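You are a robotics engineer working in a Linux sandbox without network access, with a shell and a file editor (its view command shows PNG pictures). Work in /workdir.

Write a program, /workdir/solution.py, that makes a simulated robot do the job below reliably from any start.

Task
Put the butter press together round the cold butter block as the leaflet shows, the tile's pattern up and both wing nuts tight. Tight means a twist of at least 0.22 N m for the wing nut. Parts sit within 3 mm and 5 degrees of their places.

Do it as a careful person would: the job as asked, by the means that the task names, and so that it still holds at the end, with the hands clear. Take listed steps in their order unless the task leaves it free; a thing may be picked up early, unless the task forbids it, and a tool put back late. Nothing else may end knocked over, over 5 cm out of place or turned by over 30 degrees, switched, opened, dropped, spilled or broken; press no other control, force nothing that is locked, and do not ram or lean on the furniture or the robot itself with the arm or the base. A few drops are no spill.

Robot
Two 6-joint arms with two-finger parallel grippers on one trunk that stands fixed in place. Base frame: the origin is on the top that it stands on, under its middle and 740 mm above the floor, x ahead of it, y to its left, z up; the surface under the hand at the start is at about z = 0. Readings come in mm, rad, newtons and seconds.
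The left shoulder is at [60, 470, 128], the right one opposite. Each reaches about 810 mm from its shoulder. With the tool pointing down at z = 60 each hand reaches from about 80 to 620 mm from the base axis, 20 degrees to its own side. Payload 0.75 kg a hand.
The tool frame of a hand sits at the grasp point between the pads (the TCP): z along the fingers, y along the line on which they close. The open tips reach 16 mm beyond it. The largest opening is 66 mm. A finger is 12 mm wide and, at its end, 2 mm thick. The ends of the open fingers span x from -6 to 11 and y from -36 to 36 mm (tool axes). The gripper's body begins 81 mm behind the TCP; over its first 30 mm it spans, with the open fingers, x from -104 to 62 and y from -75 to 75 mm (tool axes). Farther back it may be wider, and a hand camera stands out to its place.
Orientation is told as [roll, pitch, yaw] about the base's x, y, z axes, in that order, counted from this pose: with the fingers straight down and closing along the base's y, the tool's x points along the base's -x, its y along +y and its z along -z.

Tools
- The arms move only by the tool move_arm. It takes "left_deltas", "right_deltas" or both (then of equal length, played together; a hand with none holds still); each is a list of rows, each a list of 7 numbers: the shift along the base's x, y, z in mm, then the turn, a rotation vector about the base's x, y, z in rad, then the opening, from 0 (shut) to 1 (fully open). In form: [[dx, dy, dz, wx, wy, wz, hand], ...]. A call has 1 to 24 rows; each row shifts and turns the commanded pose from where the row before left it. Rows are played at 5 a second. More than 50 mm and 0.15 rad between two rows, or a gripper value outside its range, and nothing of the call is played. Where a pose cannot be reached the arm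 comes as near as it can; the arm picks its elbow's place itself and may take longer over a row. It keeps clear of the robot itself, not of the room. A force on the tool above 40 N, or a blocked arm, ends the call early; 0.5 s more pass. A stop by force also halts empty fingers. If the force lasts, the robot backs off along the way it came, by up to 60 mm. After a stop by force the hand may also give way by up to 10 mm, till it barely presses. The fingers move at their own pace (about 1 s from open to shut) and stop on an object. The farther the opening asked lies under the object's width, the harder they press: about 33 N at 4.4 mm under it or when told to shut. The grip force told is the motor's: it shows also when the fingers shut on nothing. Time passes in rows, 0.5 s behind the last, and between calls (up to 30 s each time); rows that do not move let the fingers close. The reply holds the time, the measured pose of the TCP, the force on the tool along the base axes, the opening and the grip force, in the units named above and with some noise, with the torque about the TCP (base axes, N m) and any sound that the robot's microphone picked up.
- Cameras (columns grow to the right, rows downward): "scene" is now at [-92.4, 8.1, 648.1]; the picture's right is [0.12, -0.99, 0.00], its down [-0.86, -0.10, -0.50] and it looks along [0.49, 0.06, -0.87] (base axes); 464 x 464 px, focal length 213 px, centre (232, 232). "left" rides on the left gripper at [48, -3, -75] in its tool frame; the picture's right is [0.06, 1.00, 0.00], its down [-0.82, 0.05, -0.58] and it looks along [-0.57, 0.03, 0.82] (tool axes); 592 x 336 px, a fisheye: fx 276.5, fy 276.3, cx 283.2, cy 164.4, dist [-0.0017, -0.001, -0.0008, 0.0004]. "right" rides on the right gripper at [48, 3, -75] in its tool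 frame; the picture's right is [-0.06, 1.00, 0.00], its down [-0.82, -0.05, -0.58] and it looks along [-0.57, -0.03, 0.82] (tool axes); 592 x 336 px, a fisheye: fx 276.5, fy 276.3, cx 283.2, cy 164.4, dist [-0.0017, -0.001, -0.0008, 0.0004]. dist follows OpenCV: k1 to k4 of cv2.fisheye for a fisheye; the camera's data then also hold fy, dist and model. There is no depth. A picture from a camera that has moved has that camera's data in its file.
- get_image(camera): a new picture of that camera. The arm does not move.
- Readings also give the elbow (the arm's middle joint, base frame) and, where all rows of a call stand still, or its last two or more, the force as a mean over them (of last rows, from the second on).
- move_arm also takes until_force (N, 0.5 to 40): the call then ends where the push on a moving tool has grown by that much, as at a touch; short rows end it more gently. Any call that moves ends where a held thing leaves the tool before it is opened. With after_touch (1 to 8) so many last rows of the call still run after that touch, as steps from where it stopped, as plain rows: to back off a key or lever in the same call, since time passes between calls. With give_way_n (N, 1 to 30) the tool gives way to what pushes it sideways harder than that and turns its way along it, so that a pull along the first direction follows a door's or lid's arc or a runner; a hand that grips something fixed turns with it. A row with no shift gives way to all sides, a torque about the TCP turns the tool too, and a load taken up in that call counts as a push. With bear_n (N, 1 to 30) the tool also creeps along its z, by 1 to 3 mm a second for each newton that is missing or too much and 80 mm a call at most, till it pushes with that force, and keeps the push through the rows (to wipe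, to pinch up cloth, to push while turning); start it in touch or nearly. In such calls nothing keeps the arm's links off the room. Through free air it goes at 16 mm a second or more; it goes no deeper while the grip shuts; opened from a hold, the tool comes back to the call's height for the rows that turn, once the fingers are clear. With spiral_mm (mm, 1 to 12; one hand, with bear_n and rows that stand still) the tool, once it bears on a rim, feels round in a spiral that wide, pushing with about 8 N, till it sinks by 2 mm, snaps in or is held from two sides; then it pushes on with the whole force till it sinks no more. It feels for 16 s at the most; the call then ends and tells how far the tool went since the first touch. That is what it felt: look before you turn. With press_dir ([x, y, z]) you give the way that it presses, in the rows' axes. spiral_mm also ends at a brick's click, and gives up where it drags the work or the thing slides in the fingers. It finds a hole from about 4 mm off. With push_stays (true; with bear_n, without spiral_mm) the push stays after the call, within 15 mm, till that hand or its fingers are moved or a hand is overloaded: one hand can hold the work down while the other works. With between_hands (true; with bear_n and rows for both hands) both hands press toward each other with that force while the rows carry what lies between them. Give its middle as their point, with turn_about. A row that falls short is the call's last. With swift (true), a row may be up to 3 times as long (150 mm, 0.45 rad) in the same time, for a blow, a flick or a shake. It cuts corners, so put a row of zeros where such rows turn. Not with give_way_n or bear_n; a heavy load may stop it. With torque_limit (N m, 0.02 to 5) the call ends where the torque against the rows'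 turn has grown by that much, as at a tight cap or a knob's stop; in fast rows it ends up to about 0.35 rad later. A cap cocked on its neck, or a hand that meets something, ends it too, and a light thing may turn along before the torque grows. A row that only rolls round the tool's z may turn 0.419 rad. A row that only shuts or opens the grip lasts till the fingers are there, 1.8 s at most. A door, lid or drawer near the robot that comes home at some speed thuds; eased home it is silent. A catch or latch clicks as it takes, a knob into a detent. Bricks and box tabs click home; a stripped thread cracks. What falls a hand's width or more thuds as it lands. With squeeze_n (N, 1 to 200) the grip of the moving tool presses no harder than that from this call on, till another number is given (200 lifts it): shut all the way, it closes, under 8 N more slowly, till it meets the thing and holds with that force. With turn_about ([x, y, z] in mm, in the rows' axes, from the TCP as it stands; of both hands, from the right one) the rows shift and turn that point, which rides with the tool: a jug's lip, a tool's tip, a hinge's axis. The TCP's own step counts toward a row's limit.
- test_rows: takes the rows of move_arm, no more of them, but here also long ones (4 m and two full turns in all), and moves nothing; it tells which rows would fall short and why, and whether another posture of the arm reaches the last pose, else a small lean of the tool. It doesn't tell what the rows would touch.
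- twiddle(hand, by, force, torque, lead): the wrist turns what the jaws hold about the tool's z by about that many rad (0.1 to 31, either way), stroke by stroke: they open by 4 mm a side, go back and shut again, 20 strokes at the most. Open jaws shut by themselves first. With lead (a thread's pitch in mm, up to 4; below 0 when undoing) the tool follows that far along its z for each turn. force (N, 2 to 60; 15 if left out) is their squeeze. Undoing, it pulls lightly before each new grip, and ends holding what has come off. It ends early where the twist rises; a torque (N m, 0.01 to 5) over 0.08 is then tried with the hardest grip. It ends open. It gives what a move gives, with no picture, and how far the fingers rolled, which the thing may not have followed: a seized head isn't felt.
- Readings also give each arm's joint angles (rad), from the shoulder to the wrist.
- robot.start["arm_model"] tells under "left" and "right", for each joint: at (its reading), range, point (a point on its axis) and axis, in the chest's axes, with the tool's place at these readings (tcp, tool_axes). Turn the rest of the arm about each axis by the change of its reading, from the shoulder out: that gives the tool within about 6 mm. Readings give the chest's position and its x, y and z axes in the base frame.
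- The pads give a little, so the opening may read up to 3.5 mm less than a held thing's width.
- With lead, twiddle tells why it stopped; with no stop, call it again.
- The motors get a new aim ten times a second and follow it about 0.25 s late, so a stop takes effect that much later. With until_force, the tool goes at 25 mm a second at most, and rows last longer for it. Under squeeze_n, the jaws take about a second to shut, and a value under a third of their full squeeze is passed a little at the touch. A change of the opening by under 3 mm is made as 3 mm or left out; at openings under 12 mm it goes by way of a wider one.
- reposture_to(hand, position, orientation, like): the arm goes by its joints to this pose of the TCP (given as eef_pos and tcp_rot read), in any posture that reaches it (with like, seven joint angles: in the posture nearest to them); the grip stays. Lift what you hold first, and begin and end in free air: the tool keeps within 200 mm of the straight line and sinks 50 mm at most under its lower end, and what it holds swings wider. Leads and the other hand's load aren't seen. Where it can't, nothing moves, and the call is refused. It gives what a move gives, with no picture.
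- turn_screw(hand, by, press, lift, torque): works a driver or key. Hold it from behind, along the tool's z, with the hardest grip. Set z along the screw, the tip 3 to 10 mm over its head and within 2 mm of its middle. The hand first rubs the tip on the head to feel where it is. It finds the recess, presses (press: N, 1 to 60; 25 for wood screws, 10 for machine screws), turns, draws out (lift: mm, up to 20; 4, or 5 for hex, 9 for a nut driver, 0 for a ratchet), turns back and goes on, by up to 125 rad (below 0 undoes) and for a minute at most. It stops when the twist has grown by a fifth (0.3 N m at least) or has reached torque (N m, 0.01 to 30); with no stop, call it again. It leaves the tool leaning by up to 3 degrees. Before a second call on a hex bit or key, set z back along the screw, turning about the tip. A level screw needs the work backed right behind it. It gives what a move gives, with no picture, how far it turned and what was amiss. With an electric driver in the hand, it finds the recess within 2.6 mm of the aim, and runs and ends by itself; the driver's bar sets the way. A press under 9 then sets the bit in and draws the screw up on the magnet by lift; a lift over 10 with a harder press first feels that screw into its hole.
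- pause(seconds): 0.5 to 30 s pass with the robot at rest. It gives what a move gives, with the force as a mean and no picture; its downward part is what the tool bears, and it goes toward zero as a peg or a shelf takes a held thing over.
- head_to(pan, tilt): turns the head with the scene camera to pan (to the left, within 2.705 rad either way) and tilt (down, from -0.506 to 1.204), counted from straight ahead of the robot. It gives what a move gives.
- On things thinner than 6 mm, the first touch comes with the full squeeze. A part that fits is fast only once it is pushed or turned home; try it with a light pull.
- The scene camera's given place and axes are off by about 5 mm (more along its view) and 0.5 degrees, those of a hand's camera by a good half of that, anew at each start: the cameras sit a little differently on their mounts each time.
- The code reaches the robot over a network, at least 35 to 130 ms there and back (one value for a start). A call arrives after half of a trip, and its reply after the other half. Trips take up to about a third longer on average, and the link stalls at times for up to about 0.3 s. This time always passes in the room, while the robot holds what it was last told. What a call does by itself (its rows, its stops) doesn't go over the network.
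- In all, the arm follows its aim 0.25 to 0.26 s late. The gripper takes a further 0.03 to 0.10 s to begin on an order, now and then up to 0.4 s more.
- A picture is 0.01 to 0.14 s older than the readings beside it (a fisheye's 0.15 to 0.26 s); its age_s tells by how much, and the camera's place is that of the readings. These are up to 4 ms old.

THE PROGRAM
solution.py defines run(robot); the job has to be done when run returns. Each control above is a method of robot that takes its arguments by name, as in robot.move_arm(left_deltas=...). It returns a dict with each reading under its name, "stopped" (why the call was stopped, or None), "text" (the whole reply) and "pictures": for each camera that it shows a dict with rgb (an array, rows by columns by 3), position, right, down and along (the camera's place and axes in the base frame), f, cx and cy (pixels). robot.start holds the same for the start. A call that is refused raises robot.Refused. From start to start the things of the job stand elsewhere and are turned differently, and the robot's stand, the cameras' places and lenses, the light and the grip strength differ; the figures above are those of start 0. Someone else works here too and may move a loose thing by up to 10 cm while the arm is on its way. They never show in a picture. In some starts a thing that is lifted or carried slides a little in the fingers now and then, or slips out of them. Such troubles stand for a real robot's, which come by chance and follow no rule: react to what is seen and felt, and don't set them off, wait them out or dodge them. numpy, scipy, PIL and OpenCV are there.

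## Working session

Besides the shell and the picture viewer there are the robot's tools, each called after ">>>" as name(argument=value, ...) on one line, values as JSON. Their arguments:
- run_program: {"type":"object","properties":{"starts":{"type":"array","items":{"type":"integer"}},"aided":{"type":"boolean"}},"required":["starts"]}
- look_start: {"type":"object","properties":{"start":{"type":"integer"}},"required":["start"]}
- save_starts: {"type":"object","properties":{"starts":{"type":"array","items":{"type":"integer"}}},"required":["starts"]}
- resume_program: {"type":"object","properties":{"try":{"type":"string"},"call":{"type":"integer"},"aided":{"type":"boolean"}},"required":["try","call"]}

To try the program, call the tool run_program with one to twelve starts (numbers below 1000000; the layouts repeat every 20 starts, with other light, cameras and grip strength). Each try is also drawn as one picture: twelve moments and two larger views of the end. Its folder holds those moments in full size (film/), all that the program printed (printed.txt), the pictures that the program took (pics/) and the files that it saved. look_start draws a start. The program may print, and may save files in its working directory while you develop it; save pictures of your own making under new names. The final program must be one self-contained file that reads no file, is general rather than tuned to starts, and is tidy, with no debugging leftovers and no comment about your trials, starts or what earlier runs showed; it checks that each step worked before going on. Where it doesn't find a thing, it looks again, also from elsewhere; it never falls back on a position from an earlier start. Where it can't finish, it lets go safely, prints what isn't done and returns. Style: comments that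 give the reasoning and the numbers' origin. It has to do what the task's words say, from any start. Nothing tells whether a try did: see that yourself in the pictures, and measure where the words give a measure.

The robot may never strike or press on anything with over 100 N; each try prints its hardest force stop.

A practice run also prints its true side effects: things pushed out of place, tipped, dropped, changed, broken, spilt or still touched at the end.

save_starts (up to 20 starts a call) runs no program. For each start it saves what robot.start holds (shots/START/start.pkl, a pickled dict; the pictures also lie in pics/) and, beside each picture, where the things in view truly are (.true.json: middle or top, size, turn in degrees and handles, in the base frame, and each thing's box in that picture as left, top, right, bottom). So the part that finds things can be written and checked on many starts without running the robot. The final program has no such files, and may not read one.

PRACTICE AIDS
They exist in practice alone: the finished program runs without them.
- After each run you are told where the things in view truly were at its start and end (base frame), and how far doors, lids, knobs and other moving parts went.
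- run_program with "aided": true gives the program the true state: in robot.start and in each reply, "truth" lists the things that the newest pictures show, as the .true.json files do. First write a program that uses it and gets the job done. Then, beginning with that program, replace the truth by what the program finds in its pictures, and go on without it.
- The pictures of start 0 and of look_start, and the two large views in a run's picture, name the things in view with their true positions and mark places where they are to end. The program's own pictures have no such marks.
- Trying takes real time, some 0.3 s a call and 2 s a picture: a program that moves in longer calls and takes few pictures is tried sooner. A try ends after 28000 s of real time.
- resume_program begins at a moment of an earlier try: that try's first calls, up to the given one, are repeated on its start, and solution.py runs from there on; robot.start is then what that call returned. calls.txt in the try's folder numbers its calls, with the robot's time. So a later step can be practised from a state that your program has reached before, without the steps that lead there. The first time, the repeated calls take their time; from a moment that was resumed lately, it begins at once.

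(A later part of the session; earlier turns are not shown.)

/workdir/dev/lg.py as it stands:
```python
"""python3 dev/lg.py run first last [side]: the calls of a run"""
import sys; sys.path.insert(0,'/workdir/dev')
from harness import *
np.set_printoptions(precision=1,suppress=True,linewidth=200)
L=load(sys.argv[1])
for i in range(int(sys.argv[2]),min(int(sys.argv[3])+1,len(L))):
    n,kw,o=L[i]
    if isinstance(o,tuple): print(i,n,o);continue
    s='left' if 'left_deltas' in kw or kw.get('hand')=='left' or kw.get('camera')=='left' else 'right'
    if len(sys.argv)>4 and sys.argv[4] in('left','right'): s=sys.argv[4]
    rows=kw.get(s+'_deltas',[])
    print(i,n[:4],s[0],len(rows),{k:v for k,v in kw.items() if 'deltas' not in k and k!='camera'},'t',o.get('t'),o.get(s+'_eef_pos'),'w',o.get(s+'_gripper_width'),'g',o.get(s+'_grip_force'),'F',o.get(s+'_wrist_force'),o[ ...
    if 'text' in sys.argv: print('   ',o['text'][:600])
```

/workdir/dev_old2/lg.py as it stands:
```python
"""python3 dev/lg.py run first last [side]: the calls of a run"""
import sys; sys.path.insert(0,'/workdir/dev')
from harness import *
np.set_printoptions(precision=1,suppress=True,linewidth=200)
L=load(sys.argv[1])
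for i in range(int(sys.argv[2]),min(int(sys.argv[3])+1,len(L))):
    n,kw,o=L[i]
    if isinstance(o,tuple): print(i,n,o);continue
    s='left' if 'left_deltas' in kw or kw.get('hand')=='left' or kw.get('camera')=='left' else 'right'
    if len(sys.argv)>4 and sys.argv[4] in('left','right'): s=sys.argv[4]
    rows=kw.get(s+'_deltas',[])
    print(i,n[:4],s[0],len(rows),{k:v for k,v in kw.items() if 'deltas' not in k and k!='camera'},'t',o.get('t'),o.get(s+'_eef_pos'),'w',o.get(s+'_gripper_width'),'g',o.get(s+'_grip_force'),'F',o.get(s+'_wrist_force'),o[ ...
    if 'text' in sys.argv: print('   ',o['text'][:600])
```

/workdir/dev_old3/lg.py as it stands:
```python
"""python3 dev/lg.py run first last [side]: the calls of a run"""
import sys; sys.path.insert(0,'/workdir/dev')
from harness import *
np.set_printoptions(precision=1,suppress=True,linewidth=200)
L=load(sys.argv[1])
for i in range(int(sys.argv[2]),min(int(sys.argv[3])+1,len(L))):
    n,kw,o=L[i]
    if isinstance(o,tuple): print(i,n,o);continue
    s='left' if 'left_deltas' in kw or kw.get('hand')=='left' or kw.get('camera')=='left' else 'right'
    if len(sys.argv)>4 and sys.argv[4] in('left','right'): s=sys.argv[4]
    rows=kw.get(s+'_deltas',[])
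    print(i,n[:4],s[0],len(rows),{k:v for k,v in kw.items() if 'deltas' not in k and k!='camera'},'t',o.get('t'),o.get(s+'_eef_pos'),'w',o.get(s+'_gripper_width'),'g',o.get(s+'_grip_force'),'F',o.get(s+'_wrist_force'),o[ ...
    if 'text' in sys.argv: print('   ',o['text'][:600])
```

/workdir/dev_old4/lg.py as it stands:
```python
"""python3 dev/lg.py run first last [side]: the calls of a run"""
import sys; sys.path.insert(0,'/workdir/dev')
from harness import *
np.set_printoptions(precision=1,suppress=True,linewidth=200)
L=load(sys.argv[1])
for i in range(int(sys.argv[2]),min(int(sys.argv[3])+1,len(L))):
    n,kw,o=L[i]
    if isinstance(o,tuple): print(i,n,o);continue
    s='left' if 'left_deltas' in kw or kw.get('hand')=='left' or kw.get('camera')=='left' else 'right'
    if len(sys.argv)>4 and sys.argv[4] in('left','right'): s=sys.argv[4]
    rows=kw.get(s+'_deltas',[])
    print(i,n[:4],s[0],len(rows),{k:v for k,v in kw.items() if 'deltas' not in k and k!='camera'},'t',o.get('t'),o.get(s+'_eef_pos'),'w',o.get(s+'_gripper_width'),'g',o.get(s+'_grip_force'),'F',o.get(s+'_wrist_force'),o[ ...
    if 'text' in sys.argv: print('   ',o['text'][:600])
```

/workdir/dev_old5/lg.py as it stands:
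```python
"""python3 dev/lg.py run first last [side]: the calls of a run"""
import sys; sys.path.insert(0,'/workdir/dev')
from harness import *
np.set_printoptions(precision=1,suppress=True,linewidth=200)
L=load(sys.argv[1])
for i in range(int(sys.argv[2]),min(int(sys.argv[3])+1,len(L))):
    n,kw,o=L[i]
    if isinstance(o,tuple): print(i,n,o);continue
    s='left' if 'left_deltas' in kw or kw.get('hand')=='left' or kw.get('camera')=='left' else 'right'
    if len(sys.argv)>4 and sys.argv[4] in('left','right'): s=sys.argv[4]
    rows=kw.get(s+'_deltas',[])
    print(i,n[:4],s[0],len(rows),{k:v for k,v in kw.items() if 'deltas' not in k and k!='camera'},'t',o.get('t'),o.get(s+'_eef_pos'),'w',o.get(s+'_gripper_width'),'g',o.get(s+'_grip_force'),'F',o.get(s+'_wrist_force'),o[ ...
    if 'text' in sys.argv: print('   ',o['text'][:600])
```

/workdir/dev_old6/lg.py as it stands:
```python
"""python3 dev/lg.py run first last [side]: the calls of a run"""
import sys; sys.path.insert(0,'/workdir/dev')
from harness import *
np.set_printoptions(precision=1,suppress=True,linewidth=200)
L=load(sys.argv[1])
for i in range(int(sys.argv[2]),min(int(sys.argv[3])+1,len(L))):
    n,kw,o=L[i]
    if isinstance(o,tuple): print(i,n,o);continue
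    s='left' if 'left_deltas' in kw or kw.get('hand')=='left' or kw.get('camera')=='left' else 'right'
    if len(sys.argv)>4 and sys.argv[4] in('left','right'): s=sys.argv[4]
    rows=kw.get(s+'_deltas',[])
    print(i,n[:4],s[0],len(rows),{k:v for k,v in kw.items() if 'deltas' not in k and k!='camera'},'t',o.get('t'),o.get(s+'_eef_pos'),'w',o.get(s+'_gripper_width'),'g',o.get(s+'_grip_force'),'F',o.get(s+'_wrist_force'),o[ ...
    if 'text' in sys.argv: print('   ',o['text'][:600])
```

>>> run_program(starts=[201,61,160,163,175,176,178,179,162,164,169,171], aided=true)

```text
start 201: the program ran to its end; ended at 207 s after 100 calls; force stops 0; side effects: none; picture: runs/048_start201/film.png
truly, at the start (base frame, mm): butter press base middle [344.0, 46.0, 68.0], turned -90.0 degrees; pattern tile middle [187.0, -327.0, 18.0], turned -122.0 degrees; cold butter block middle [167.0, -146.0, 23.0], turned 72.0 degrees; long side board middle [202.0, 387.0, 40.0], turned -96.0 degrees; short end board middle [329.0, 406.0, 36.0], turned -96.0 degrees; spacer collar middle [466.0, -355.0, 11.0], turned -94.0 degrees; long side board middle [260.0, 381.0, 40.0], turned -96.0 degrees; short end board middle [328.0, 280.0, 36.0], turned -96.0 degrees; spacer collar middle [424.0, -348.0, 14.0], turned -94.0 degrees; red peg middle [407.0, 431.0, 39.0], turned 84.0 degrees; red peg middle [404.0, 395.0, 39.0], turned 84.0 degrees; red peg middle [400.0, 359.0, 39.0], turned 84.0 degrees; red peg middle [397.0, 323.0, 39.0], turned 84.0 degrees; plunger bar middle [320.0, -272.0, 23.0], turned -90.0 degrees; wing nut middle [418.0, -109.0, 9.0], turned 47.0 degrees; wing nut middle [391.0, -399.0, 17.0], turned -141.0 degrees
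truly, at the end (base frame, mm): butter press base middle [237.0, 24.0, 68.0], turned -21.0 degrees; pattern tile middle [187.0, -327.0, 18.0], turned -122.0 degrees; cold butter block middle [167.0, -146.0, 23.0], turned 72.0 degrees; long side board middle [202.0, 387.0, 40.0], turned -96.0 degrees; short end board middle [329.0, 406.0, 36.0], turned -96.0 degrees; spacer collar middle [466.0, -355.0, 11.0], turned -94.0 degrees; long side board middle [260.0, 381.0, 40.0], turned -96.0 degrees; short end board middle [328.0, 280.0, 36.0], turned -96.0 degrees; spacer collar middle [424.0, -348.0, 14.0], turned -94.0 degrees; red peg middle [407.0, 431.0, 39.0], turned 84.0 degrees; red peg middle [404.0, 395.0, 39.0], turned 84.0 degrees; red peg middle [400.0, 359.0, 39.0], turned 84.0 degrees; red peg middle [397.0, 323.0, 39.0], turned 84.0 degrees; plunger bar middle [320.0, -272.0, 23.0], turned -90.0 degrees; wing nut middle [418.0, -109.0, 9.0], turned 47.0 degrees; wing nut middle [393.0, -397.0, 17.0], turned -141.0 degrees
313s real, cpu 35, mem 236 0 troubles | [   0.7    3.5 -373.7  234.3   21.4   -0.4]

start 61: the program ran to its end; ended at 214 s after 102 calls; force stops 0; side effects: none; picture: runs/048_start61/film.png
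truly, at the start (base frame, mm): butter press base middle [344.0, 46.0, 68.0], turned -90.0 degrees; pattern tile middle [187.0, -327.0, 18.0], turned -122.0 degrees; cold butter block middle [167.0, -146.0, 23.0], turned 72.0 degrees; long side board middle [202.0, 387.0, 40.0], turned -96.0 degrees; short end board middle [329.0, 406.0, 36.0], turned -96.0 degrees; spacer collar middle [466.0, -355.0, 11.0], turned -94.0 degrees; long side board middle [260.0, 381.0, 40.0], turned -96.0 degrees; short end board middle [328.0, 280.0, 36.0], turned -96.0 degrees; spacer collar middle [424.0, -348.0, 14.0], turned -94.0 degrees; red peg middle [407.0, 431.0, 39.0], turned 84.0 degrees; red peg middle [404.0, 395.0, 39.0], turned 84.0 degrees; red peg middle [400.0, 359.0, 39.0], turned 84.0 degrees; red peg middle [397.0, 323.0, 39.0], turned 84.0 degrees; plunger bar middle [320.0, -272.0, 23.0], turned -90.0 degrees; wing nut middle [418.0, -109.0, 9.0], turned 47.0 degrees; wing nut middle [391.0, -399.0, 17.0], turned -141.0 degrees
truly, at the end (base frame, mm): butter press base middle [239.0, 22.0, 68.0], turned -21.0 degrees; pattern tile middle [187.0, -327.0, 18.0], turned -122.0 degrees; cold butter block middle [167.0, -146.0, 23.0], turned 72.0 degrees; long side board middle [202.0, 387.0, 40.0], turned -96.0 degrees; short end board middle [329.0, 406.0, 36.0], turned -96.0 degrees; spacer collar middle [466.0, -355.0, 11.0], turned -94.0 degrees; long side board middle [260.0, 381.0, 40.0], turned -96.0 degrees; short end board middle [328.0, 280.0, 36.0], turned -96.0 degrees; spacer collar middle [424.0, -348.0, 14.0], turned -94.0 degrees; red peg middle [407.0, 431.0, 39.0], turned 84.0 degrees; red peg middle [404.0, 395.0, 39.0], turned 84.0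 degrees; red peg middle [400.0, 359.0, 39.0], turned 84.0 degrees; red peg middle [397.0, 323.0, 39.0], turned 84.0 degrees; plunger bar middle [320.0, -272.0, 23.0], turned -90.0 degrees; wing nut middle [418.0, -109.0, 9.0], turned 47.0 degrees; wing nut middle [393.0, -397.0, 17.0], turned -141.0 degrees
337s real, cpu 36, mem 233 0 troubles | [   1.8    1.4 -372.   236.1   20.    -0.4]

start 160: the program ran to its end; ended at 176 s after 80 calls; force stops 0; side effects: none; picture: runs/048_start160/film.png
truly, at the start (base frame, mm): butter press base middle [355.0, 46.0, 68.0], turned -89.0 degrees; pattern tile middle [237.0, -375.0, 18.0], turned 179.0 degrees; cold butter block middle [215.0, -218.0, 23.0], turned 11.0 degrees; long side board middle [237.0, 411.0, 40.0], turned -105.0 degrees; short end board middle [365.0, 411.0, 36.0], turned -105.0 degrees; spacer collar middle [302.0, -174.0, 14.0], turned 2.0 degrees; long side board middle [293.0, 397.0, 40.0], turned -105.0 degrees; short end board middle [345.0, 286.0, 36.0], turned -105.0 degrees; spacer collar middle [481.0, -257.0, 14.0], turned -133.0 degrees; red peg middle [447.0, 422.0, 39.0], turned 75.0 degrees; red peg middle [438.0, 388.0, 39.0], turned 75.0 degrees; red peg middle [428.0, 353.0, 39.0], turned 75.0 degrees; red peg middle [419.0, 318.0, 39.0], turned 75.0 degrees; plunger bar middle [373.0, -289.0, 23.0], turned -89.0 degrees; wing nut middle [554.0, -336.0, 9.0], turned -126.0 degrees; wing nut middle [505.0, -414.0, 17.0], turned -12.0 degrees
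truly, at the end (base frame, mm): butter press base middle [219.0, 12.0, 68.0], turned -21.0 degrees; pattern tile middle [237.0, -375.0, 18.0], turned 179.0 degrees; cold butter block middle [215.0, -218.0, 23.0], turned 11.0 degrees; long side board middle [237.0, 411.0, 40.0], turned -105.0 degrees; short end board middle [365.0, 411.0, 36.0], turned -105.0 degrees; spacer collar middle [302.0, -174.0, 14.0], turned 2.0 degrees; long side board middle [293.0, 397.0, 40.0], turned -105.0 degrees; short end board middle [345.0, 286.0, 36.0], turned -105.0 degrees; spacer collar middle [481.0, -257.0, 14.0], turned -133.0 degrees; red peg middle [447.0, 422.0, 39.0], turned 75.0 degrees; red peg middle [438.0, 388.0, 39.0], turned 75.0 degrees; red peg middle [428.0, 353.0, 39.0], turned 75.0 degrees; plunger bar middle [373.0, -289.0, 23.0], turned -89.0 degrees; wing nut middle [554.0, -336.0, 9.0], turned -126.0 degrees; wing nut middle [505.0, -414.0, 17.0], turned -12.0 degrees; green parts board middle [326.0, 357.0, 12.0], turned -105.0 degrees
294s real, cpu 30, mem 232 0 troubles | [   0.     0.  -374.8  220.4   10.1    0. ]

start 163: the program ran to its end; ended at 168 s after 84 calls; force stops 0; side effects: none; picture: runs/048_start163/film.png
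truly, at the start (base frame, mm): butter press base middle [319.0, 80.0, 68.0], turned 65.0 degrees; pattern tile middle [216.0, -287.0, 16.0], turned -123.0 degrees; cold butter block middle [102.0, -129.0, 17.0], turned -4.0 degrees; long side board middle [268.0, 455.0, 40.0], turned -97.0 degrees; short end board middle [395.0, 471.0, 36.0], turned -97.0 degrees; spacer collar middle [422.0, -275.0, 14.0], turned 1.0 degrees; long side board middle [325.0, 448.0, 40.0], turned -97.0 degrees; short end board middle [390.0, 344.0, 36.0], turned -97.0 degrees; spacer collar middle [425.0, -234.0, 14.0], turned 180.0 degrees; red peg middle [474.0, 493.0, 39.0], turned 83.0 degrees; red peg middle [470.0, 457.0, 39.0], turned 83.0 degrees; red peg middle [465.0, 421.0, 39.0], turned 83.0 degrees; red peg middle [460.0, 385.0, 39.0], turned 83.0 degrees; plunger bar middle [370.0, -222.0, 23.0], turned -90.0 degrees; wing nut middle [514.0, -278.0, 10.0], turned -76.0 degrees; wing nut middle [512.0, -187.0, 17.0], turned 116.0 degrees
truly, at the end (base frame, mm): butter press base middle [190.0, 17.0, 68.0], turned 149.0 degrees; pattern tile middle [219.0, -298.0, 16.0], turned -125.0 degrees; cold butter block middle [102.0, -129.0, 17.0], turned -4.0 degrees; long side board middle [268.0, 455.0, 40.0], turned -97.0 degrees; short end board middle [395.0, 471.0, 36.0], turned -97.0 degrees; spacer collar middle [428.0, -283.0, 14.0], turned 3.0 degrees; long side board middle [325.0, 448.0, 40.0], turned -97.0 degrees; short end board middle [390.0, 344.0, 36.0], turned -97.0 degrees; spacer collar middle [429.0, -241.0, 14.0], turned -178.0 degrees; red peg middle [474.0, 493.0, 39.0], turned 83.0 degrees; red peg middle [470.0, 457.0, 39.0], turned 83.0 degrees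; red peg middle [465.0, 421.0, 39.0], turned 83.0 degrees; red peg middle [460.0, 385.0, 39.0], turned 83.0 degrees; plunger bar middle [374.0, -231.0, 23.0], turned -88.0 degrees; wing nut middle [518.0, -283.0, 10.0], turned -71.0 degrees; wing nut middle [513.0, -189.0, 17.0], turned 118.0 degrees
235s real, cpu 28, mem 231 0 troubles | [   0.     0.  -524.9  196.1   15.     0. ]

start 175: the program ran to its end; ended at 32 s after 22 calls; force stops 0; side effects: none; picture: runs/048_start175/film.png
truly, at the start (base frame, mm): butter press base middle [342.0, -14.0, 68.0], turned -77.0 degrees; pattern tile middle [230.0, -436.0, 18.0], turned -49.0 degrees; cold butter block middle [181.0, -210.0, 21.0], turned -169.0 degrees; long side board middle [266.0, 316.0, 40.0], turned -86.0 degrees; short end board middle [387.0, 357.0, 36.0], turned -86.0 degrees; spacer collar middle [451.0, -190.0, 13.0], turned 97.0 degrees; long side board middle [324.0, 321.0, 40.0], turned -86.0 degrees; short end board middle [408.0, 232.0, 36.0], turned -86.0 degrees; red peg middle [461.0, 395.0, 39.0], turned 94.0 degrees; red peg middle [463.0, 359.0, 39.0], turned 94.0 degrees; red peg middle [466.0, 323.0, 39.0], turned 94.0 degrees; red peg middle [468.0, 287.0, 39.0], turned 94.0 degrees; plunger bar middle [360.0, -320.0, 23.0], turned -93.0 degrees; wing nut middle [453.0, -359.0, 21.0], turned 177.0 degrees; wing nut middle [485.0, -305.0, 17.0], turned -8.0 degrees; green parts board middle [368.0, 294.0, 12.0], turned -86.0 degrees
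truly, at the end (base frame, mm): butter press base middle [342.0, -14.0, 68.0], turned -77.0 degrees; pattern tile middle [230.0, -436.0, 18.0], turned -49.0 degrees; cold butter block middle [181.0, -210.0, 21.0], turned -169.0 degrees; long side board middle [266.0, 316.0, 40.0], turned -86.0 degrees; short end board middle [387.0, 357.0, 36.0], turned -86.0 degrees; spacer collar middle [451.0, -190.0, 13.0], turned 97.0 degrees; long side board middle [324.0, 321.0, 40.0], turned -86.0 degrees; short end board middle [408.0, 232.0, 36.0], turned -86.0 degrees; spacer collar middle [491.0, -460.0, 11.0], turned 160.0 degrees; red peg middle [461.0, 395.0, 39.0], turned 94.0 degrees; red peg middle [463.0, 359.0, 39.0], turned 94.0 degrees; red peg middle [466.0, 323.0, 39.0], turned 94.0 degrees; red peg middle [468.0, 287.0, 39.0], turned 94.0 degrees; plunger bar middle [360.0, -320.0, 23.0], turned -93.0 degrees; wing nut middle [453.0, -359.0, 21.0], turned 177.0 degrees; wing nut middle [485.0, -305.0, 17.0], turned -8.0 degrees
27s real, cpu 1, mem 101 8 troubles | p1_arm.Mishap: too many attempts have failed

start 176: the program ran to its end; ended at 229 s after 111 calls; force stops 0; side effects: none; picture: runs/048_start176/film.png
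truly, at the start (base frame, mm): butter press base middle [312.0, -21.0, 68.0], turned -142.0 degrees; pattern tile middle [242.0, -408.0, 18.0], turned -170.0 degrees; cold butter block middle [135.0, -222.0, 17.0], turned 140.0 degrees; long side board middle [253.0, 336.0, 40.0], turned -101.0 degrees; short end board middle [381.0, 343.0, 36.0], turned -101.0 degrees; spacer collar middle [461.0, -200.0, 14.0], turned 78.0 degrees; long side board middle [310.0, 324.0, 40.0], turned -101.0 degrees; short end board middle [368.0, 217.0, 36.0], turned -101.0 degrees; spacer collar middle [499.0, -265.0, 14.0], turned 79.0 degrees; red peg middle [462.0, 359.0, 39.0], turned 79.0 degrees; red peg middle [455.0, 324.0, 39.0], turned 79.0 degrees; red peg middle [448.0, 288.0, 39.0], turned 79.0 degrees; red peg middle [440.0, 253.0, 39.0], turned 79.0 degrees; plunger bar middle [378.0, -371.0, 23.0], turned -105.0 degrees; wing nut middle [542.0, -330.0, 9.0], turned -150.0 degrees; wing nut middle [496.0, -467.0, 8.0], turned -31.0 degrees
truly, at the end (base frame, mm): butter press base middle [231.0, 31.0, 68.0], turned 168.0 degrees; pattern tile middle [242.0, -408.0, 18.0], turned -170.0 degrees; cold butter block middle [135.0, -222.0, 17.0], turned 140.0 degrees; long side board middle [253.0, 336.0, 40.0], turned -101.0 degrees; short end board middle [381.0, 343.0, 36.0], turned -101.0 degrees; spacer collar middle [461.0, -200.0, 14.0], turned 78.0 degrees; long side board middle [310.0, 324.0, 40.0], turned -101.0 degrees; short end board middle [368.0, 217.0, 36.0], turned -101.0 degrees; spacer collar middle [499.0, -265.0, 14.0], turned 79.0 degrees; red peg middle [455.0, 324.0, 39.0], turned 79.0 degrees; red peg middle [448.0, 288.0, 39.0], turned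 79.0 degrees; red peg middle [440.0, 253.0, 39.0], turned 79.0 degrees; plunger bar middle [378.0, -371.0, 23.0], turned -105.0 degrees; wing nut middle [542.0, -330.0, 9.0], turned -150.0 degrees; wing nut middle [496.0, -467.0, 8.0], turned -31.0 degrees; green parts board middle [376.0, -319.0, 4.0], turned -92.0 degrees
341s real, cpu 44, mem 237 0 troubles | [   0.     0.  -234.3  233.7   29.1    0. ]

start 178: the program ran to its end; ended at 162 s after 78 calls; force stops 0; side effects: none; picture: runs/048_start178/film.png
truly, at the start (base frame, mm): butter press base middle [371.0, 86.0, 68.0], turned 146.0 degrees; pattern tile middle [192.0, -327.0, 14.0], turned 65.0 degrees; cold butter block middle [160.0, -183.0, 17.0], turned 49.0 degrees; long side board middle [245.0, 451.0, 40.0], turned -93.0 degrees; short end board middle [371.0, 477.0, 36.0], turned -93.0 degrees; spacer collar middle [504.0, -193.0, 14.0], turned -162.0 degrees; long side board middle [303.0, 448.0, 40.0], turned -93.0 degrees; short end board middle [377.0, 351.0, 36.0], turned -93.0 degrees; spacer collar middle [450.0, -171.0, 14.0], turned 10.0 degrees; red peg middle [448.0, 505.0, 39.0], turned 87.0 degrees; red peg middle [446.0, 469.0, 39.0], turned 87.0 degrees; red peg middle [445.0, 433.0, 39.0], turned 87.0 degrees; red peg middle [443.0, 397.0, 39.0], turned 87.0 degrees; plunger bar middle [370.0, -222.0, 23.0], turned -90.0 degrees; wing nut middle [301.0, -84.0, 9.0], turned -58.0 degrees; wing nut middle [553.0, -253.0, 9.0], turned -21.0 degrees
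truly, at the end (base frame, mm): butter press base middle [221.0, 29.0, 68.0], turned 171.0 degrees; pattern tile middle [192.0, -327.0, 14.0], turned 65.0 degrees; cold butter block middle [160.0, -183.0, 17.0], turned 49.0 degrees; long side board middle [245.0, 451.0, 40.0], turned -93.0 degrees; short end board middle [371.0, 477.0, 36.0], turned -93.0 degrees; spacer collar middle [504.0, -193.0, 14.0], turned -162.0 degrees; long side board middle [303.0, 448.0, 40.0], turned -93.0 degrees; short end board middle [377.0, 351.0, 36.0], turned -93.0 degrees; spacer collar middle [450.0, -171.0, 14.0], turned 10.0 degrees; red peg middle [448.0, 505.0, 39.0], turned 87.0 degrees; red peg middle [446.0, 469.0, 39.0], turned 87.0 degrees; red peg middle [445.0, 433.0, 39.0], turned 87.0 degrees; red peg middle [443.0, 397.0, 39.0], turned 87.0 degrees; plunger bar middle [370.0, -222.0, 23.0], turned -90.0 degrees; wing nut middle [301.0, -84.0, 9.0], turned -58.0 degrees; wing nut middle [553.0, -253.0, 9.0], turned -21.0 degrees
285s real, cpu 31, mem 234 0 troubles | [   0.     0.  -164.3  222.2   28.     0. ]

start 179: the program ran to its end; ended at 197 s after 95 calls; force stops 0; side effects: none; picture: runs/048_start179/film.png
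truly, at the start (base frame, mm): butter press base middle [286.0, 83.0, 68.0], turned 34.0 degrees; pattern tile middle [173.0, -274.0, 14.0], turned -25.0 degrees; cold butter block middle [181.0, -119.0, 22.0], turned 35.0 degrees; long side board middle [249.0, 423.0, 40.0], turned -92.0 degrees; short end board middle [374.0, 451.0, 36.0], turned -92.0 degrees; spacer collar middle [430.0, -140.0, 14.0], turned -12.0 degrees; long side board middle [307.0, 421.0, 40.0], turned -92.0 degrees; short end board middle [382.0, 325.0, 36.0], turned -92.0 degrees; spacer collar middle [476.0, -120.0, 14.0], turned -114.0 degrees; red peg middle [451.0, 481.0, 39.0], turned 88.0 degrees; red peg middle [450.0, 445.0, 39.0], turned 88.0 degrees; red peg middle [449.0, 409.0, 39.0], turned 88.0 degrees; red peg middle [448.0, 373.0, 39.0], turned 88.0 degrees; plunger bar middle [362.0, -226.0, 23.0], turned -89.0 degrees; wing nut middle [296.0, -337.0, 17.0], turned 4.0 degrees; wing nut middle [495.0, -303.0, 16.0], turned -80.0 degrees
truly, at the end (base frame, mm): butter press base middle [206.0, 21.0, 68.0], turned -16.0 degrees; pattern tile middle [173.0, -274.0, 14.0], turned -25.0 degrees; cold butter block middle [181.0, -119.0, 22.0], turned 35.0 degrees; long side board middle [249.0, 423.0, 40.0], turned -92.0 degrees; short end board middle [374.0, 451.0, 36.0], turned -92.0 degrees; spacer collar middle [430.0, -140.0, 14.0], turned -12.0 degrees; long side board middle [307.0, 421.0, 40.0], turned -92.0 degrees; short end board middle [382.0, 325.0, 36.0], turned -92.0 degrees; spacer collar middle [476.0, -120.0, 14.0], turned -114.0 degrees; red peg middle [451.0, 481.0, 39.0], turned 88.0 degrees; red peg middle [450.0, 445.0, 39.0], turned 88.0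 degrees; red peg middle [449.0, 409.0, 39.0], turned 88.0 degrees; red peg middle [448.0, 373.0, 39.0], turned 88.0 degrees; plunger bar middle [362.0, -226.0, 23.0], turned -89.0 degrees; wing nut middle [296.0, -337.0, 17.0], turned 4.0 degrees; wing nut middle [495.0, -303.0, 16.0], turned -80.0 degrees
329s real, cpu 37, mem 234 0 troubles | [   0.     0.  -270.   203.9   21.7    0. ]

start 162: the program ran to its end; ended at 158 s after 74 calls; force stops 0; side effects: none; picture: runs/048_start162/film.png
truly, at the start (base frame, mm): butter press base middle [322.0, 1.0, 68.0], turned -177.0 degrees; pattern tile middle [220.0, -345.0, 17.0], turned -117.0 degrees; cold butter block middle [253.0, -163.0, 25.0], turned 32.0 degrees; long side board middle [256.0, 409.0, 40.0], turned -96.0 degrees; short end board middle [382.0, 428.0, 36.0], turned -96.0 degrees; long side board middle [313.0, 403.0, 40.0], turned -96.0 degrees; short end board middle [381.0, 301.0, 36.0], turned -96.0 degrees; spacer collar middle [312.0, -278.0, 14.0], turned -62.0 degrees; red peg middle [461.0, 451.0, 39.0], turned 84.0 degrees; red peg middle [458.0, 415.0, 39.0], turned 84.0 degrees; red peg middle [454.0, 379.0, 39.0], turned 84.0 degrees; red peg middle [450.0, 344.0, 39.0], turned 84.0 degrees; plunger bar middle [370.0, -222.0, 23.0], turned -90.0 degrees; wing nut middle [445.0, -257.0, 17.0], turned -9.0 degrees; wing nut middle [445.0, -102.0, 17.0], turned -19.0 degrees; green parts board middle [352.0, 369.0, 12.0], turned -96.0 degrees
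truly, at the end (base frame, mm): butter press base middle [217.0, 27.0, 68.0], turned 161.0 degrees; pattern tile middle [220.0, -345.0, 17.0], turned -117.0 degrees; cold butter block middle [253.0, -163.0, 25.0], turned 32.0 degrees; long side board middle [256.0, 409.0, 40.0], turned -96.0 degrees; short end board middle [382.0, 428.0, 36.0], turned -96.0 degrees; long side board middle [313.0, 403.0, 40.0], turned -96.0 degrees; short end board middle [381.0, 301.0, 36.0], turned -96.0 degrees; spacer collar middle [312.0, -278.0, 14.0], turned -62.0 degrees; red peg middle [461.0, 451.0, 39.0], turned 84.0 degrees; red peg middle [458.0, 415.0, 39.0], turned 84.0 degrees; plunger bar middle [370.0, -222.0, 23.0], turned -90.0 degrees; wing nut middle [445.0, -257.0, 17.0], turned -9.0 degrees; wing nut middle [445.0, -102.0, 17.0], turned -19.0 degrees; green parts board middle [352.0, 369.0, 12.0], turned -96.0 degrees; vinegar cruet middle [275.0, -690.0, 46.0], turned 90.0 degrees; salt shaker middle [195.0, -690.0, 31.0], turned 90.0 degrees
252s real, cpu 31, mem 229 0 troubles | [   0.     0.  -321.6  216.7   26.1    0. ]

start 164: the program ran to its end; ended at 162 s after 74 calls; force stops 0; side effects: none; picture: runs/048_start164/film.png
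truly, at the start (base frame, mm): butter press base middle [305.0, 109.0, 68.0], turned 167.0 degrees; pattern tile middle [182.0, -279.0, 14.0], turned -155.0 degrees; cold butter block middle [213.0, -187.0, 23.0], turned -171.0 degrees; long side board middle [247.0, 432.0, 40.0], turned -104.0 degrees; short end board middle [375.0, 433.0, 36.0], turned -104.0 degrees; spacer collar middle [455.0, -85.0, 11.0], turned -21.0 degrees; long side board middle [304.0, 418.0, 40.0], turned -104.0 degrees; short end board middle [356.0, 308.0, 36.0], turned -104.0 degrees; spacer collar middle [449.0, -359.0, 11.0], turned -93.0 degrees; red peg middle [457.0, 445.0, 39.0], turned 76.0 degrees; red peg middle [448.0, 410.0, 39.0], turned 76.0 degrees; red peg middle [439.0, 376.0, 39.0], turned 76.0 degrees; red peg middle [431.0, 341.0, 39.0], turned 76.0 degrees; plunger bar middle [370.0, -222.0, 23.0], turned -90.0 degrees; wing nut middle [523.0, -237.0, 9.0], turned 3.0 degrees; wing nut middle [474.0, -307.0, 17.0], turned 127.0 degrees
truly, at the end (base frame, mm): butter press base middle [214.0, 19.0, 68.0], turned 165.0 degrees; pattern tile middle [182.0, -279.0, 14.0], turned -155.0 degrees; cold butter block middle [213.0, -187.0, 23.0], turned -171.0 degrees; long side board middle [247.0, 432.0, 40.0], turned -104.0 degrees; short end board middle [375.0, 433.0, 36.0], turned -104.0 degrees; spacer collar middle [455.0, -85.0, 11.0], turned -21.0 degrees; long side board middle [304.0, 418.0, 40.0], turned -104.0 degrees; short end board middle [356.0, 308.0, 36.0], turned -104.0 degrees; spacer collar middle [449.0, -359.0, 11.0], turned -93.0 degrees; red peg middle [457.0, 445.0, 39.0], turned 76.0 degrees; red peg middle [448.0, 410.0, 39.0], turned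 76.0 degrees; red peg middle [439.0, 376.0, 39.0], turned 76.0 degrees; red peg middle [431.0, 341.0, 39.0], turned 76.0 degrees; plunger bar middle [370.0, -222.0, 23.0], turned -90.0 degrees; wing nut middle [523.0, -237.0, 9.0], turned 3.0 degrees; wing nut middle [474.0, -307.0, 17.0], turned 127.0 degrees
285s real, cpu 32, mem 232 0 troubles | [   0.     0.  -250.3  222.8   19.     0. ]

start 169: the program ran to its end; ended at 161 s after 73 calls; force stops 0; side effects: none; picture: runs/048_start169/film.png
truly, at the start (base frame, mm): butter press base middle [328.0, -8.0, 68.0], turned -45.0 degrees; pattern tile middle [238.0, -441.0, 18.0], turned -69.0 degrees; cold butter block middle [207.0, -218.0, 22.0], turned 115.0 degrees; long side board middle [263.0, 351.0, 40.0], turned -92.0 degrees; short end board middle [388.0, 378.0, 36.0], turned -92.0 degrees; spacer collar middle [459.0, -205.0, 14.0], turned 126.0 degrees; long side board middle [321.0, 349.0, 40.0], turned -92.0 degrees; short end board middle [396.0, 252.0, 36.0], turned -92.0 degrees; red peg middle [465.0, 407.0, 39.0], turned 88.0 degrees; red peg middle [464.0, 371.0, 39.0], turned 88.0 degrees; red peg middle [463.0, 335.0, 39.0], turned 88.0 degrees; red peg middle [461.0, 299.0, 39.0], turned 88.0 degrees; plunger bar middle [365.0, -284.0, 23.0], turned -103.0 degrees; wing nut middle [445.0, -442.0, 17.0], turned -65.0 degrees; green parts board middle [362.0, 317.0, 12.0], turned -92.0 degrees; butter press leaflet middle [645.0, -45.0, 133.0], turned -89.0 degrees
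truly, at the end (base frame, mm): butter press base middle [225.0, 15.0, 68.0], turned -18.0 degrees; pattern tile middle [238.0, -441.0, 18.0], turned -69.0 degrees; cold butter block middle [207.0, -218.0, 22.0], turned 115.0 degrees; long side board middle [263.0, 351.0, 40.0], turned -92.0 degrees; short end board middle [388.0, 378.0, 36.0], turned -92.0 degrees; spacer collar middle [459.0, -205.0, 14.0], turned 126.0 degrees; long side board middle [321.0, 349.0, 40.0], turned -92.0 degrees; short end board middle [396.0, 252.0, 36.0], turned -92.0 degrees; spacer collar middle [498.0, -458.0, 11.0], turned -31.0 degrees; red peg middle [465.0, 407.0, 39.0], turned 88.0 degrees; red peg middle [464.0, 371.0, 39.0], turned 88.0 degrees; red peg middle [463.0, 335.0, 39.0], turned 88.0 degrees; red peg middle [461.0, 299.0, 39.0], turned 88.0 degrees; plunger bar middle [365.0, -284.0, 23.0], turned -103.0 degrees; wing nut middle [445.0, -442.0, 17.0], turned -65.0 degrees; wing nut middle [526.0, -405.0, 8.0], turned 116.0 degrees
273s real, cpu 31, mem 234 0 troubles | [   0.     0.  -311.9  224.9   15.7    0. ]

start 171: the program ran to its end; ended at 160 s after 73 calls; force stops 0; side effects: none; picture: runs/048_start171/film.png
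truly, at the start (base frame, mm): butter press base middle [311.0, -72.0, 68.0], turned 178.0 degrees; pattern tile middle [259.0, -422.0, 18.0], turned -101.0 degrees; cold butter block middle [228.0, -234.0, 25.0], turned 130.0 degrees; long side board middle [256.0, 346.0, 40.0], turned -97.0 degrees; short end board middle [383.0, 363.0, 36.0], turned -97.0 degrees; spacer collar middle [449.0, -220.0, 14.0], turned 94.0 degrees; long side board middle [314.0, 339.0, 40.0], turned -97.0 degrees; short end board middle [380.0, 236.0, 36.0], turned -97.0 degrees; spacer collar middle [462.0, -354.0, 14.0], turned 36.0 degrees; red peg middle [462.0, 385.0, 39.0], turned 83.0 degrees; red peg middle [458.0, 349.0, 39.0], turned 83.0 degrees; red peg middle [454.0, 313.0, 39.0], turned 83.0 degrees; red peg middle [449.0, 278.0, 39.0], turned 83.0 degrees; plunger bar middle [360.0, -316.0, 23.0], turned -86.0 degrees; wing nut middle [494.0, -433.0, 17.0], turned 29.0 degrees; wing nut middle [516.0, -262.0, 9.0], turned -96.0 degrees
truly, at the end (base frame, mm): butter press base middle [227.0, 14.0, 68.0], turned 162.0 degrees; pattern tile middle [259.0, -422.0, 18.0], turned -101.0 degrees; cold butter block middle [228.0, -234.0, 25.0], turned 130.0 degrees; long side board middle [256.0, 346.0, 40.0], turned -97.0 degrees; short end board middle [383.0, 363.0, 36.0], turned -97.0 degrees; spacer collar middle [449.0, -220.0, 14.0], turned 94.0 degrees; long side board middle [314.0, 339.0, 40.0], turned -97.0 degrees; short end board middle [380.0, 236.0, 36.0], turned -97.0 degrees; spacer collar middle [462.0, -354.0, 14.0], turned 36.0 degrees; red peg middle [462.0, 385.0, 39.0], turned 83.0 degrees; red peg middle [458.0, 349.0, 39.0], turned 83.0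 degrees; red peg middle [454.0, 313.0, 39.0], turned 83.0 degrees; red peg middle [449.0, 278.0, 39.0], turned 83.0 degrees; plunger bar middle [360.0, -316.0, 23.0], turned -86.0 degrees; wing nut middle [494.0, -433.0, 17.0], turned 29.0 degrees; wing nut middle [516.0, -262.0, 9.0], turned -96.0 degrees
261s real, cpu 32, mem 237 0 troubles | [   0.6    5.6 -321.4  228.9   16.7    0.6]
```

```bash
cd /workdir; cat runs/048_start175/out.txt | head -40; python3 dev/lg.py 048_start175 2>/dev/null | head -30 | cut -c1-260; cat runs/048_start175/calls.txt | cut -c1-250 | head -30
```

```text
  ! 1 stopped in row 24 (right hand): the arm was blocked; the commanded pose is now the measure 374.53
Trouble: stopped in row 24 (right hand): the arm was blocked; the commanded pose is now the measured one.
  ! 4  374.53
Trouble: a place is out of reach.
  ! 7  374.4
Trouble: a place is out of reach.
  ! 10  374.31
Trouble: a place is out of reach.
  ! 13  374.31
Trouble: a place is out of reach.
  ! 16  374.23
Trouble: a place is out of reach.
  ! 19  374.19
Trouble: a place is out of reach.
  ! 22  373.98
Trouble: a place is out of reach.
Traceback (most recent call last):
  File "/workdir/dev/harness.py", line 45, in go
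    try: fn(r)
         ~~^^^
  File "solution.py", line 5, in main
    job.persist(job.survey);job.persist(job.slide_base);job.withdraw();print(mm(job.right.base))
    ~~~~~~~~~~~^^^^^^^^^^^^
  File "/workdir/dev/p6_job.py", line 647, in persist
    raise Mishap("too many attempts have failed")
p1_arm.Mishap: too many attempts have failed
1 6.0 s move_arm
2 7.4 s move_arm
3 8.8 s move_arm
4 9.8 s move_arm
5 11.2 s move_arm
6 12.6 s move_arm
7 13.5 s move_arm
8 14.9 s move_arm
9 16.4 s move_arm
10 17.2 s move_arm
11 18.6 s move_arm
12 20.1 s move_arm
13 20.9 s move_arm
14 22.4 s move_arm
15 23.8 s move_arm
16 24.6 s move_arm
17 26.1 s move_arm
18 27.5 s move_arm
19 28.4 s move_arm
20 29.8 s move_arm
21 31.2 s move_arm
22 32.1 s move_arm
```

```bash
cd /workdir; grep -v found runs/048_start163/out.txt | cut -c1-170; for s in 201 61 160 176 178 179 162 164 169 171; do echo "## $s"; grep -E "slide|plan|dragged|base now" runs/048_start$s/out.txt | cut -c1-200; done
```

```text
base right 6
base left 7
leaflet 0.73 [ -1.1  -0.1  10.2 538.9  73.2   0.2] base [   0.     0.  1132.9  324.1   82.7    0.2] [-32. -10.   1.  96. -23. -10.] [ 41.  -1.  -6. -70.  14.  -6.]
slide 1996.38 -> 12.26 2.64 [   0.    0. -300.  210.   30.    0.]
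 plan 10.52 23 left 0.31 37.7 [ 24.76  27.1  132.87   0.08]
 at grip [ 2.2 -0.3 -8.7  1.1  0.2  0.1] [-0.7 -0.3  6.3]
   step [-16.9  -3.2 -28.4   3.   -9.3   0.3] [0.   0.   2.48 0.  ] 55.7 [11.1 -9.4  4.7]
   step [-33.7  -4.7  16.1   8.4 -13.5   0.8] [-6.1   0.46  4.2   0.02] 56.8 [13.  -8.6  1.6]
   step [-36.9  -5.8  24.7  11.3 -14.1   1. ] [-14.15  -2.39   3.6    0.01] 57.0 [15.8 -4.6  1.2]
   step [-37.1 -17.1  25.9  11.2 -12.6   0.4] [-22.34  -7.51   2.4   -0.01] 57.3 [14.2  1.2  3.6]
   step [-30.5 -21.9  14.9   7.   -7.3  -0. ] [-29.11 -13.03   2.55  -0.02] 56.8 [12.9  2.4  1.6]
   step [-26.2 -25.2   6.5   3.1  -2.1  -0.4] [-32.56 -16.6    2.22  -0.03] 56.6 [11.1  5.9  3.8]
   step [-33.6 -21.2  -2.7   1.1  -3.    0.2] [-32.99 -17.9    3.27  -0.04] 56.8 [12.8  3.7  4.8]
   step [-37.2 -17.5   4.1  -0.6  -2.7   0.4] [-34.06 -18.17   3.83  -0.04] 57.3 [13.2  1.1  1.9]
   step [-36.7 -12.    2.1  -1.4  -2.3   0.6] [-34.85 -17.56   3.19  -0.04] 57.5 [15.8  2.8  3.8]
   step [-38.9  -7.6  -6.2  -1.4   1.5   0.6] [-35.59 -16.61   3.24  -0.04] 57.3 [12.8  0.5  1.6]
   step [-36.5  -4.3  -5.7  -0.5   2.5   0.9] [-34.36 -15.06   2.8   -0.04] 57.5 [11.   2.2  0. ]
   step [-35.4   0.2 -16.4  -1.3   1.4   0.6] [-32.56 -13.74   1.4   -0.03] 57.7 [12.   4.1  5.4]
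   step [-37.1   0.4   0.1  -0.1   1.1   1.1] [-31.82 -12.43   2.97  -0.02] 58.4 [11.2  2.6  3.3]
   step [-33.3   7.5  -3.5   0.1   1.3   1. ] [-30.61 -11.52   2.81  -0.02] 58.7 [10.4  1.8 -0.1]
   step [-39.6   9.7 -10.7  -0.2   0.7   1.5] [-29.32 -10.78   2.06  -0.02] 58.9 [12.6  1.6  5.5]
   step [-35.9  11.3  -1.9  -0.1   1.1   1.4] [-28.48 -10.11   2.7   -0.01] 59.3 [11.2  1.1  5. ]
   step [-38.2  15.9  -6.   -0.5   0.1   1.8] [-27.38  -9.17   3.45  -0.01] 60.0 [10.8  0.6  5. ]
   step [-50.5  -4.8 -12.9   9.5  -4.8   1.2] [-26.85  -8.57   3.74  -0.01] 60.0 [ 4.9 15.8  9. ]
   step [-62.7 -21.6 -22.9  11.6  -2.5   0.8] [-23.28 -13.29   5.38  -0.  ] 59.1 [ 3.5 18.4  7.9]
   step [-64.2 -16.7   7.1   9.7   1.5   1. ] [-17.96 -16.94   6.03   0.01] 59.1 [ 0.1 19.4  7. ]
   step [-52.5 -20.7  15.2  12.6   8.1   0.5] [-11.97 -16.9    6.42   0.01] 58.9 [-8.5 23.1  3.6]
   step [-52.7 -22.7 -17.9  13.3   5.9   0.4] [ -3.07 -13.41   6.1   -0.  ] 58.9 [-10.5  25.5   5.4]
   step [-54.7 -22.8 -16.4  13.3   5.8   0.4] [  5.34 -11.44   6.4    0.01] 58.9 [-13.   24.1   3.7]
   step [-44.7 -30.1 -24.4   8.7   7.4  -0.1] [13.75 -9.47  6.03  0.02] 58.9 [-14.   19.1   1.9]
   step [-44.7 -30.1 -23.4   8.7   7.4  -0.1] [19.5  -6.06  5.3   0.03] 58.7 [-12.4   9.8   4.4]
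 dragged [  0.    0.  -22.7   7.5   9.1   1.1] [25.25 -2.64  5.3   0.05] [-12.4   9.8   4.4] 58.7
  base left 0.84 [  -0.1    0.1 -196.4    0.8    8.    -0.1]
 base now [  -3.1   -3.4 2622.5  197.    16.2   -0.6] [([190.0, 17.0, 68.0], 149.0)]
slide 15.8 -> 12.26 2.64 [   0.    0. -300.  210.   30.    0.]
[   0.     0.  -524.9  196.1   15.     0. ]
## 201
slide 1272.94 -> 5.52 0.0 [   0.    0. -300.  220.   20.    0.]
 plan 14.2 17 left 0.25 37.7 [ 16.44  18.21 100.17   0.02]
 dragged [ 0.   0.  -2.6 -0.4  2.1  0.8] [-28.39 -11.34   7.18  -0.01] [9.8 0.6 4.4] 59.3
 base now [  -1.8   -2.7 2620.1  224.4    5.1   -0.8] [([227.0, 8.0, 68.0], -30.0)]
slide 24.23 -> 5.52 0.0 [   0.    0. -300.  220.   20.    0.]
 plan 1.67 5 right 0.73 -37.7 [0.54 0.43 0.   8.35]
 dragged [  0.    0.  -15.2 -14.6  -3.3   0.7] [-29.24  17.77   6.97   0.07] [ 8.6 -7.3  1.2] 55.9
 base now [   5.    -1.  2767.9  234.3   21.4   -0.4] [([237.0, 24.0, 68.0], -21.0)]
slide 15.22 -> 5.52 0.0 [   0.    0. -300.  220.   20.    0.]
## 61
slide 1278.04 -> 5.64 0.0 [   0.    0. -300.  220.   20.    0.]
 plan 12.91 17 left 0.25 37.7 [ 16.47  18.25 100.3    0.01]
 dragged [ 0.   0.  -2.6 -0.5  1.4  1.3] [-28.29 -14.69   6.21  -0.01] [10.1  3.2  7.1] 59.7
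 base now [  -3.1   -3.7 2598.6  225.6    4.1   -0.6] [([229.0, 6.0, 68.0], -31.0)]
slide 27.5 -> 5.64 0.0 [   0.    0. -300.  220.   20.    0.]
 plan 1.68 5 right 0.73 -37.7 [0.99 0.83 0.02 9.99]
 dragged [  0.    0.  -17.3 -16.8  -3.2   0.6] [-36.08  20.37   8.39   0.08] [  8.1 -11.4   2.8] 55.9
 base now [   1.9   -2.5 2769.6  236.1   20.    -0.4] [([239.0, 22.0, 68.0], -21.0)]
slide 15.43 -> 5.64 0.0 [   0.    0. -300.  220.   20.    0.]
## 160
slide 1440.24 -> 5.61 0.0 [   0.    0. -300.  220.   20.    0.]
 plan 5.67 17 left 0.25 37.7 [ 6.31  7.46 77.22  0.  ]
 dragged [ 0.   0.  -8.7  7.2  7.1  2.6] [ -6.09 -11.74   1.17   0.01] [-4.  18.9  9.2] 56.0
 base now [   0.3    5.  2764.8  220.1    9.4    0.9] [([219.0, 12.0, 68.0], -21.0)]
slide 10.3 -> 5.61 0.0 [   0.    0. -300.  220.   20.    0.]
## 176
slide 728.48 -> 5.47 0.0 [   0.    0. -300.  220.   20.    0.]
 plan 4.33 13 right 0.71 -37.7 [ 7.83  7.04  0.   43.45]
 dragged [ 0.   0.   0.9 -5.   1.5 -4.8] [-12.86   9.32  10.84  -0.01] [ 2.9 -7.1  2. ] 57.8
 base now [  -5.9   -4.2 -126.4  236.4   24.8   -0.8] [([234.0, 26.0, 68.0], 174.0)]
slide 55.25 -> 5.47 0.0 [   0.    0. -300.  220.   20.    0.]
 plan 1.67 5 left 0.49 0.72 [0.02 0.   5.47 4.48]
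 dragged [ 0.   0.   6.2  6.7 10.2  0.8] [-27.47 -18.22   5.81  -0.09] [ 2.3 20.1  3.2] 56.4
 base now [   2.9   -2.2 -201.9  232.2   27.6   -0.2] [([231.0, 32.0, 68.0], 168.0)]
slide 46.2 -> 5.47 0.0 [   0.    0. -300.  220.   20.    0.]
 plan 1.0 3 left 0.43 0.72 [0.   0.   3.51 0.  ]
 dragged [ 0.   0.   8.3 10.4  9.1  0.8] [-33.38 -17.93   4.9   -0.11] [ 6.  14.5  4.3] 56.2
 base now [   3.1   -2.6 -218.   232.4   25.9   -0.3] [([231.0, 31.0, 68.0], 168.0)]
## 178
slide 2095.26 -> 23.3 7.63 [   0.    0. -200.  210.   30.    0.]
 plan 12.98 16 left 0.31 37.7 [0.   0.   1.96 0.  ]
 dragged [ 0.   0.  -0.8  3.   2.3 -5.7] [-32.33 -20.25   9.04  -0.07] [ 5.2 15.6  0.3] 55.5
 base now [  -4.6   -3.  2976.3  222.1   28.4   -1.1] [([221.0, 29.0, 68.0], 171.0)]
slide 32.9 -> 23.3 7.63 [   0.    0. -200.  210.   30.    0.]
## 179
slide 1414.88 -> 6.47 3.37 [   0.    0. -300.  210.   20.    0.]
 plan 7.7 13 left 1.36 37.7 [ 4.74  5.37 35.46  0.  ]
 dragged [  0.    0.  -19.4  -7.   -5.4   0.6] [-47.87 -11.17   1.99  -0.1 ] [15.7 -7.6  3.7] 57.0
 base now [  -6.5    1.1 -190.3  198.7   12.2   -0.4] [([200.0, 12.0, 68.0], -11.0)]
slide 40.86 -> 6.47 3.37 [   0.    0. -300.  210.   20.    0.]
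 plan 6.42 5 left 0.51 0.72 [0.   0.   2.42 2.95]
 dragged [ 0.   0.  -5.1 -0.9  0.3 -0.8] [33.88  1.56  8.98  0.02] [-14.5  11.6   2.1] 55.5
 base now [  -2.6    0.4 -270.   204.2   21.6   -0.7] [([206.0, 21.0, 68.0], -16.0)]
slide 13.02 -> 6.47 3.37 [   0.    0. -300.  210.   20.    0.]
## 162
slide 509.17 -> 12.52 0.37 [   0.    0. -300.  210.   30.    0.]
 plan 4.03 11 left 0.38 -37.7 [0. 0. 0. 0.]
 dragged [ 0.   0.  -7.7 -3.5 -2.  -2.4] [-34.32  -6.57   4.08  -0.06] [ 12.9 -11.3  -0.1] 55.1
 base now [   3.1   -4.3 -315.6  217.1   25.8   -1.8] [([217.0, 27.0, 68.0], 161.0)]
slide 8.7 -> 12.52 0.37 [   0.    0. -300.  210.   30.    0.]
## 164
slide 1939.95 -> 12.12 0.49 [   0.    0. -300.  210.   30.    0.]
 plan 4.49 12 left 0.42 -0.72 [0.   0.   0.   1.75]
 dragged [  0.    0.  -18.7   3.3   7.4   2.2] [-53.82 -16.14   4.92  -0.11] [17.1 -3.1  6.4] 56.2
 base now [   2.3    3.2 2894.1  222.7   19.1    0.6] [([214.0, 19.0, 68.0], 165.0)]
slide 10.22 -> 12.12 0.49 [   0.    0. -300.  210.   30.    0.]
## 169
slide 416.68 -> 5.66 0.0 [   0.    0. -300.  220.   20.    0.]
 plan 3.67 11 left 0.25 37.7 [0.28 0.32 2.91 0.  ]
 dragged [  0.    0.  -10.    6.1   2.8  -2.9] [-32.39 -12.38   7.28  -0.04] [ 4.3 10.4 -0.5] 55.2
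 base now [   1.8    3.4 2829.6  225.2   15.5    0.5] [([225.0, 15.0, 68.0], -18.0)]
slide 7.53 -> 5.66 0.0 [   0.    0. -300.  220.   20.    0.]
## 171
slide 1227.45 -> 5.61 0.0 [   0.    0. -300.  220.   20.    0.]
 plan 4.0 12 right 0.71 37.7 [0.   0.   1.22 0.  ]
 dragged [ 0.   0.  -0.4  1.4 -1.5  1.6] [-45.06  13.04  10.95   0.08] [13.  -1.7  6.2] 55.4
 base now [   7.9   -0.8 2820.2  228.9   16.7    0.6] [([227.0, 14.0, 68.0], 162.0)]
slide 9.11 -> 5.61 0.0 [   0.    0. -300.  220.   20.    0.]
```

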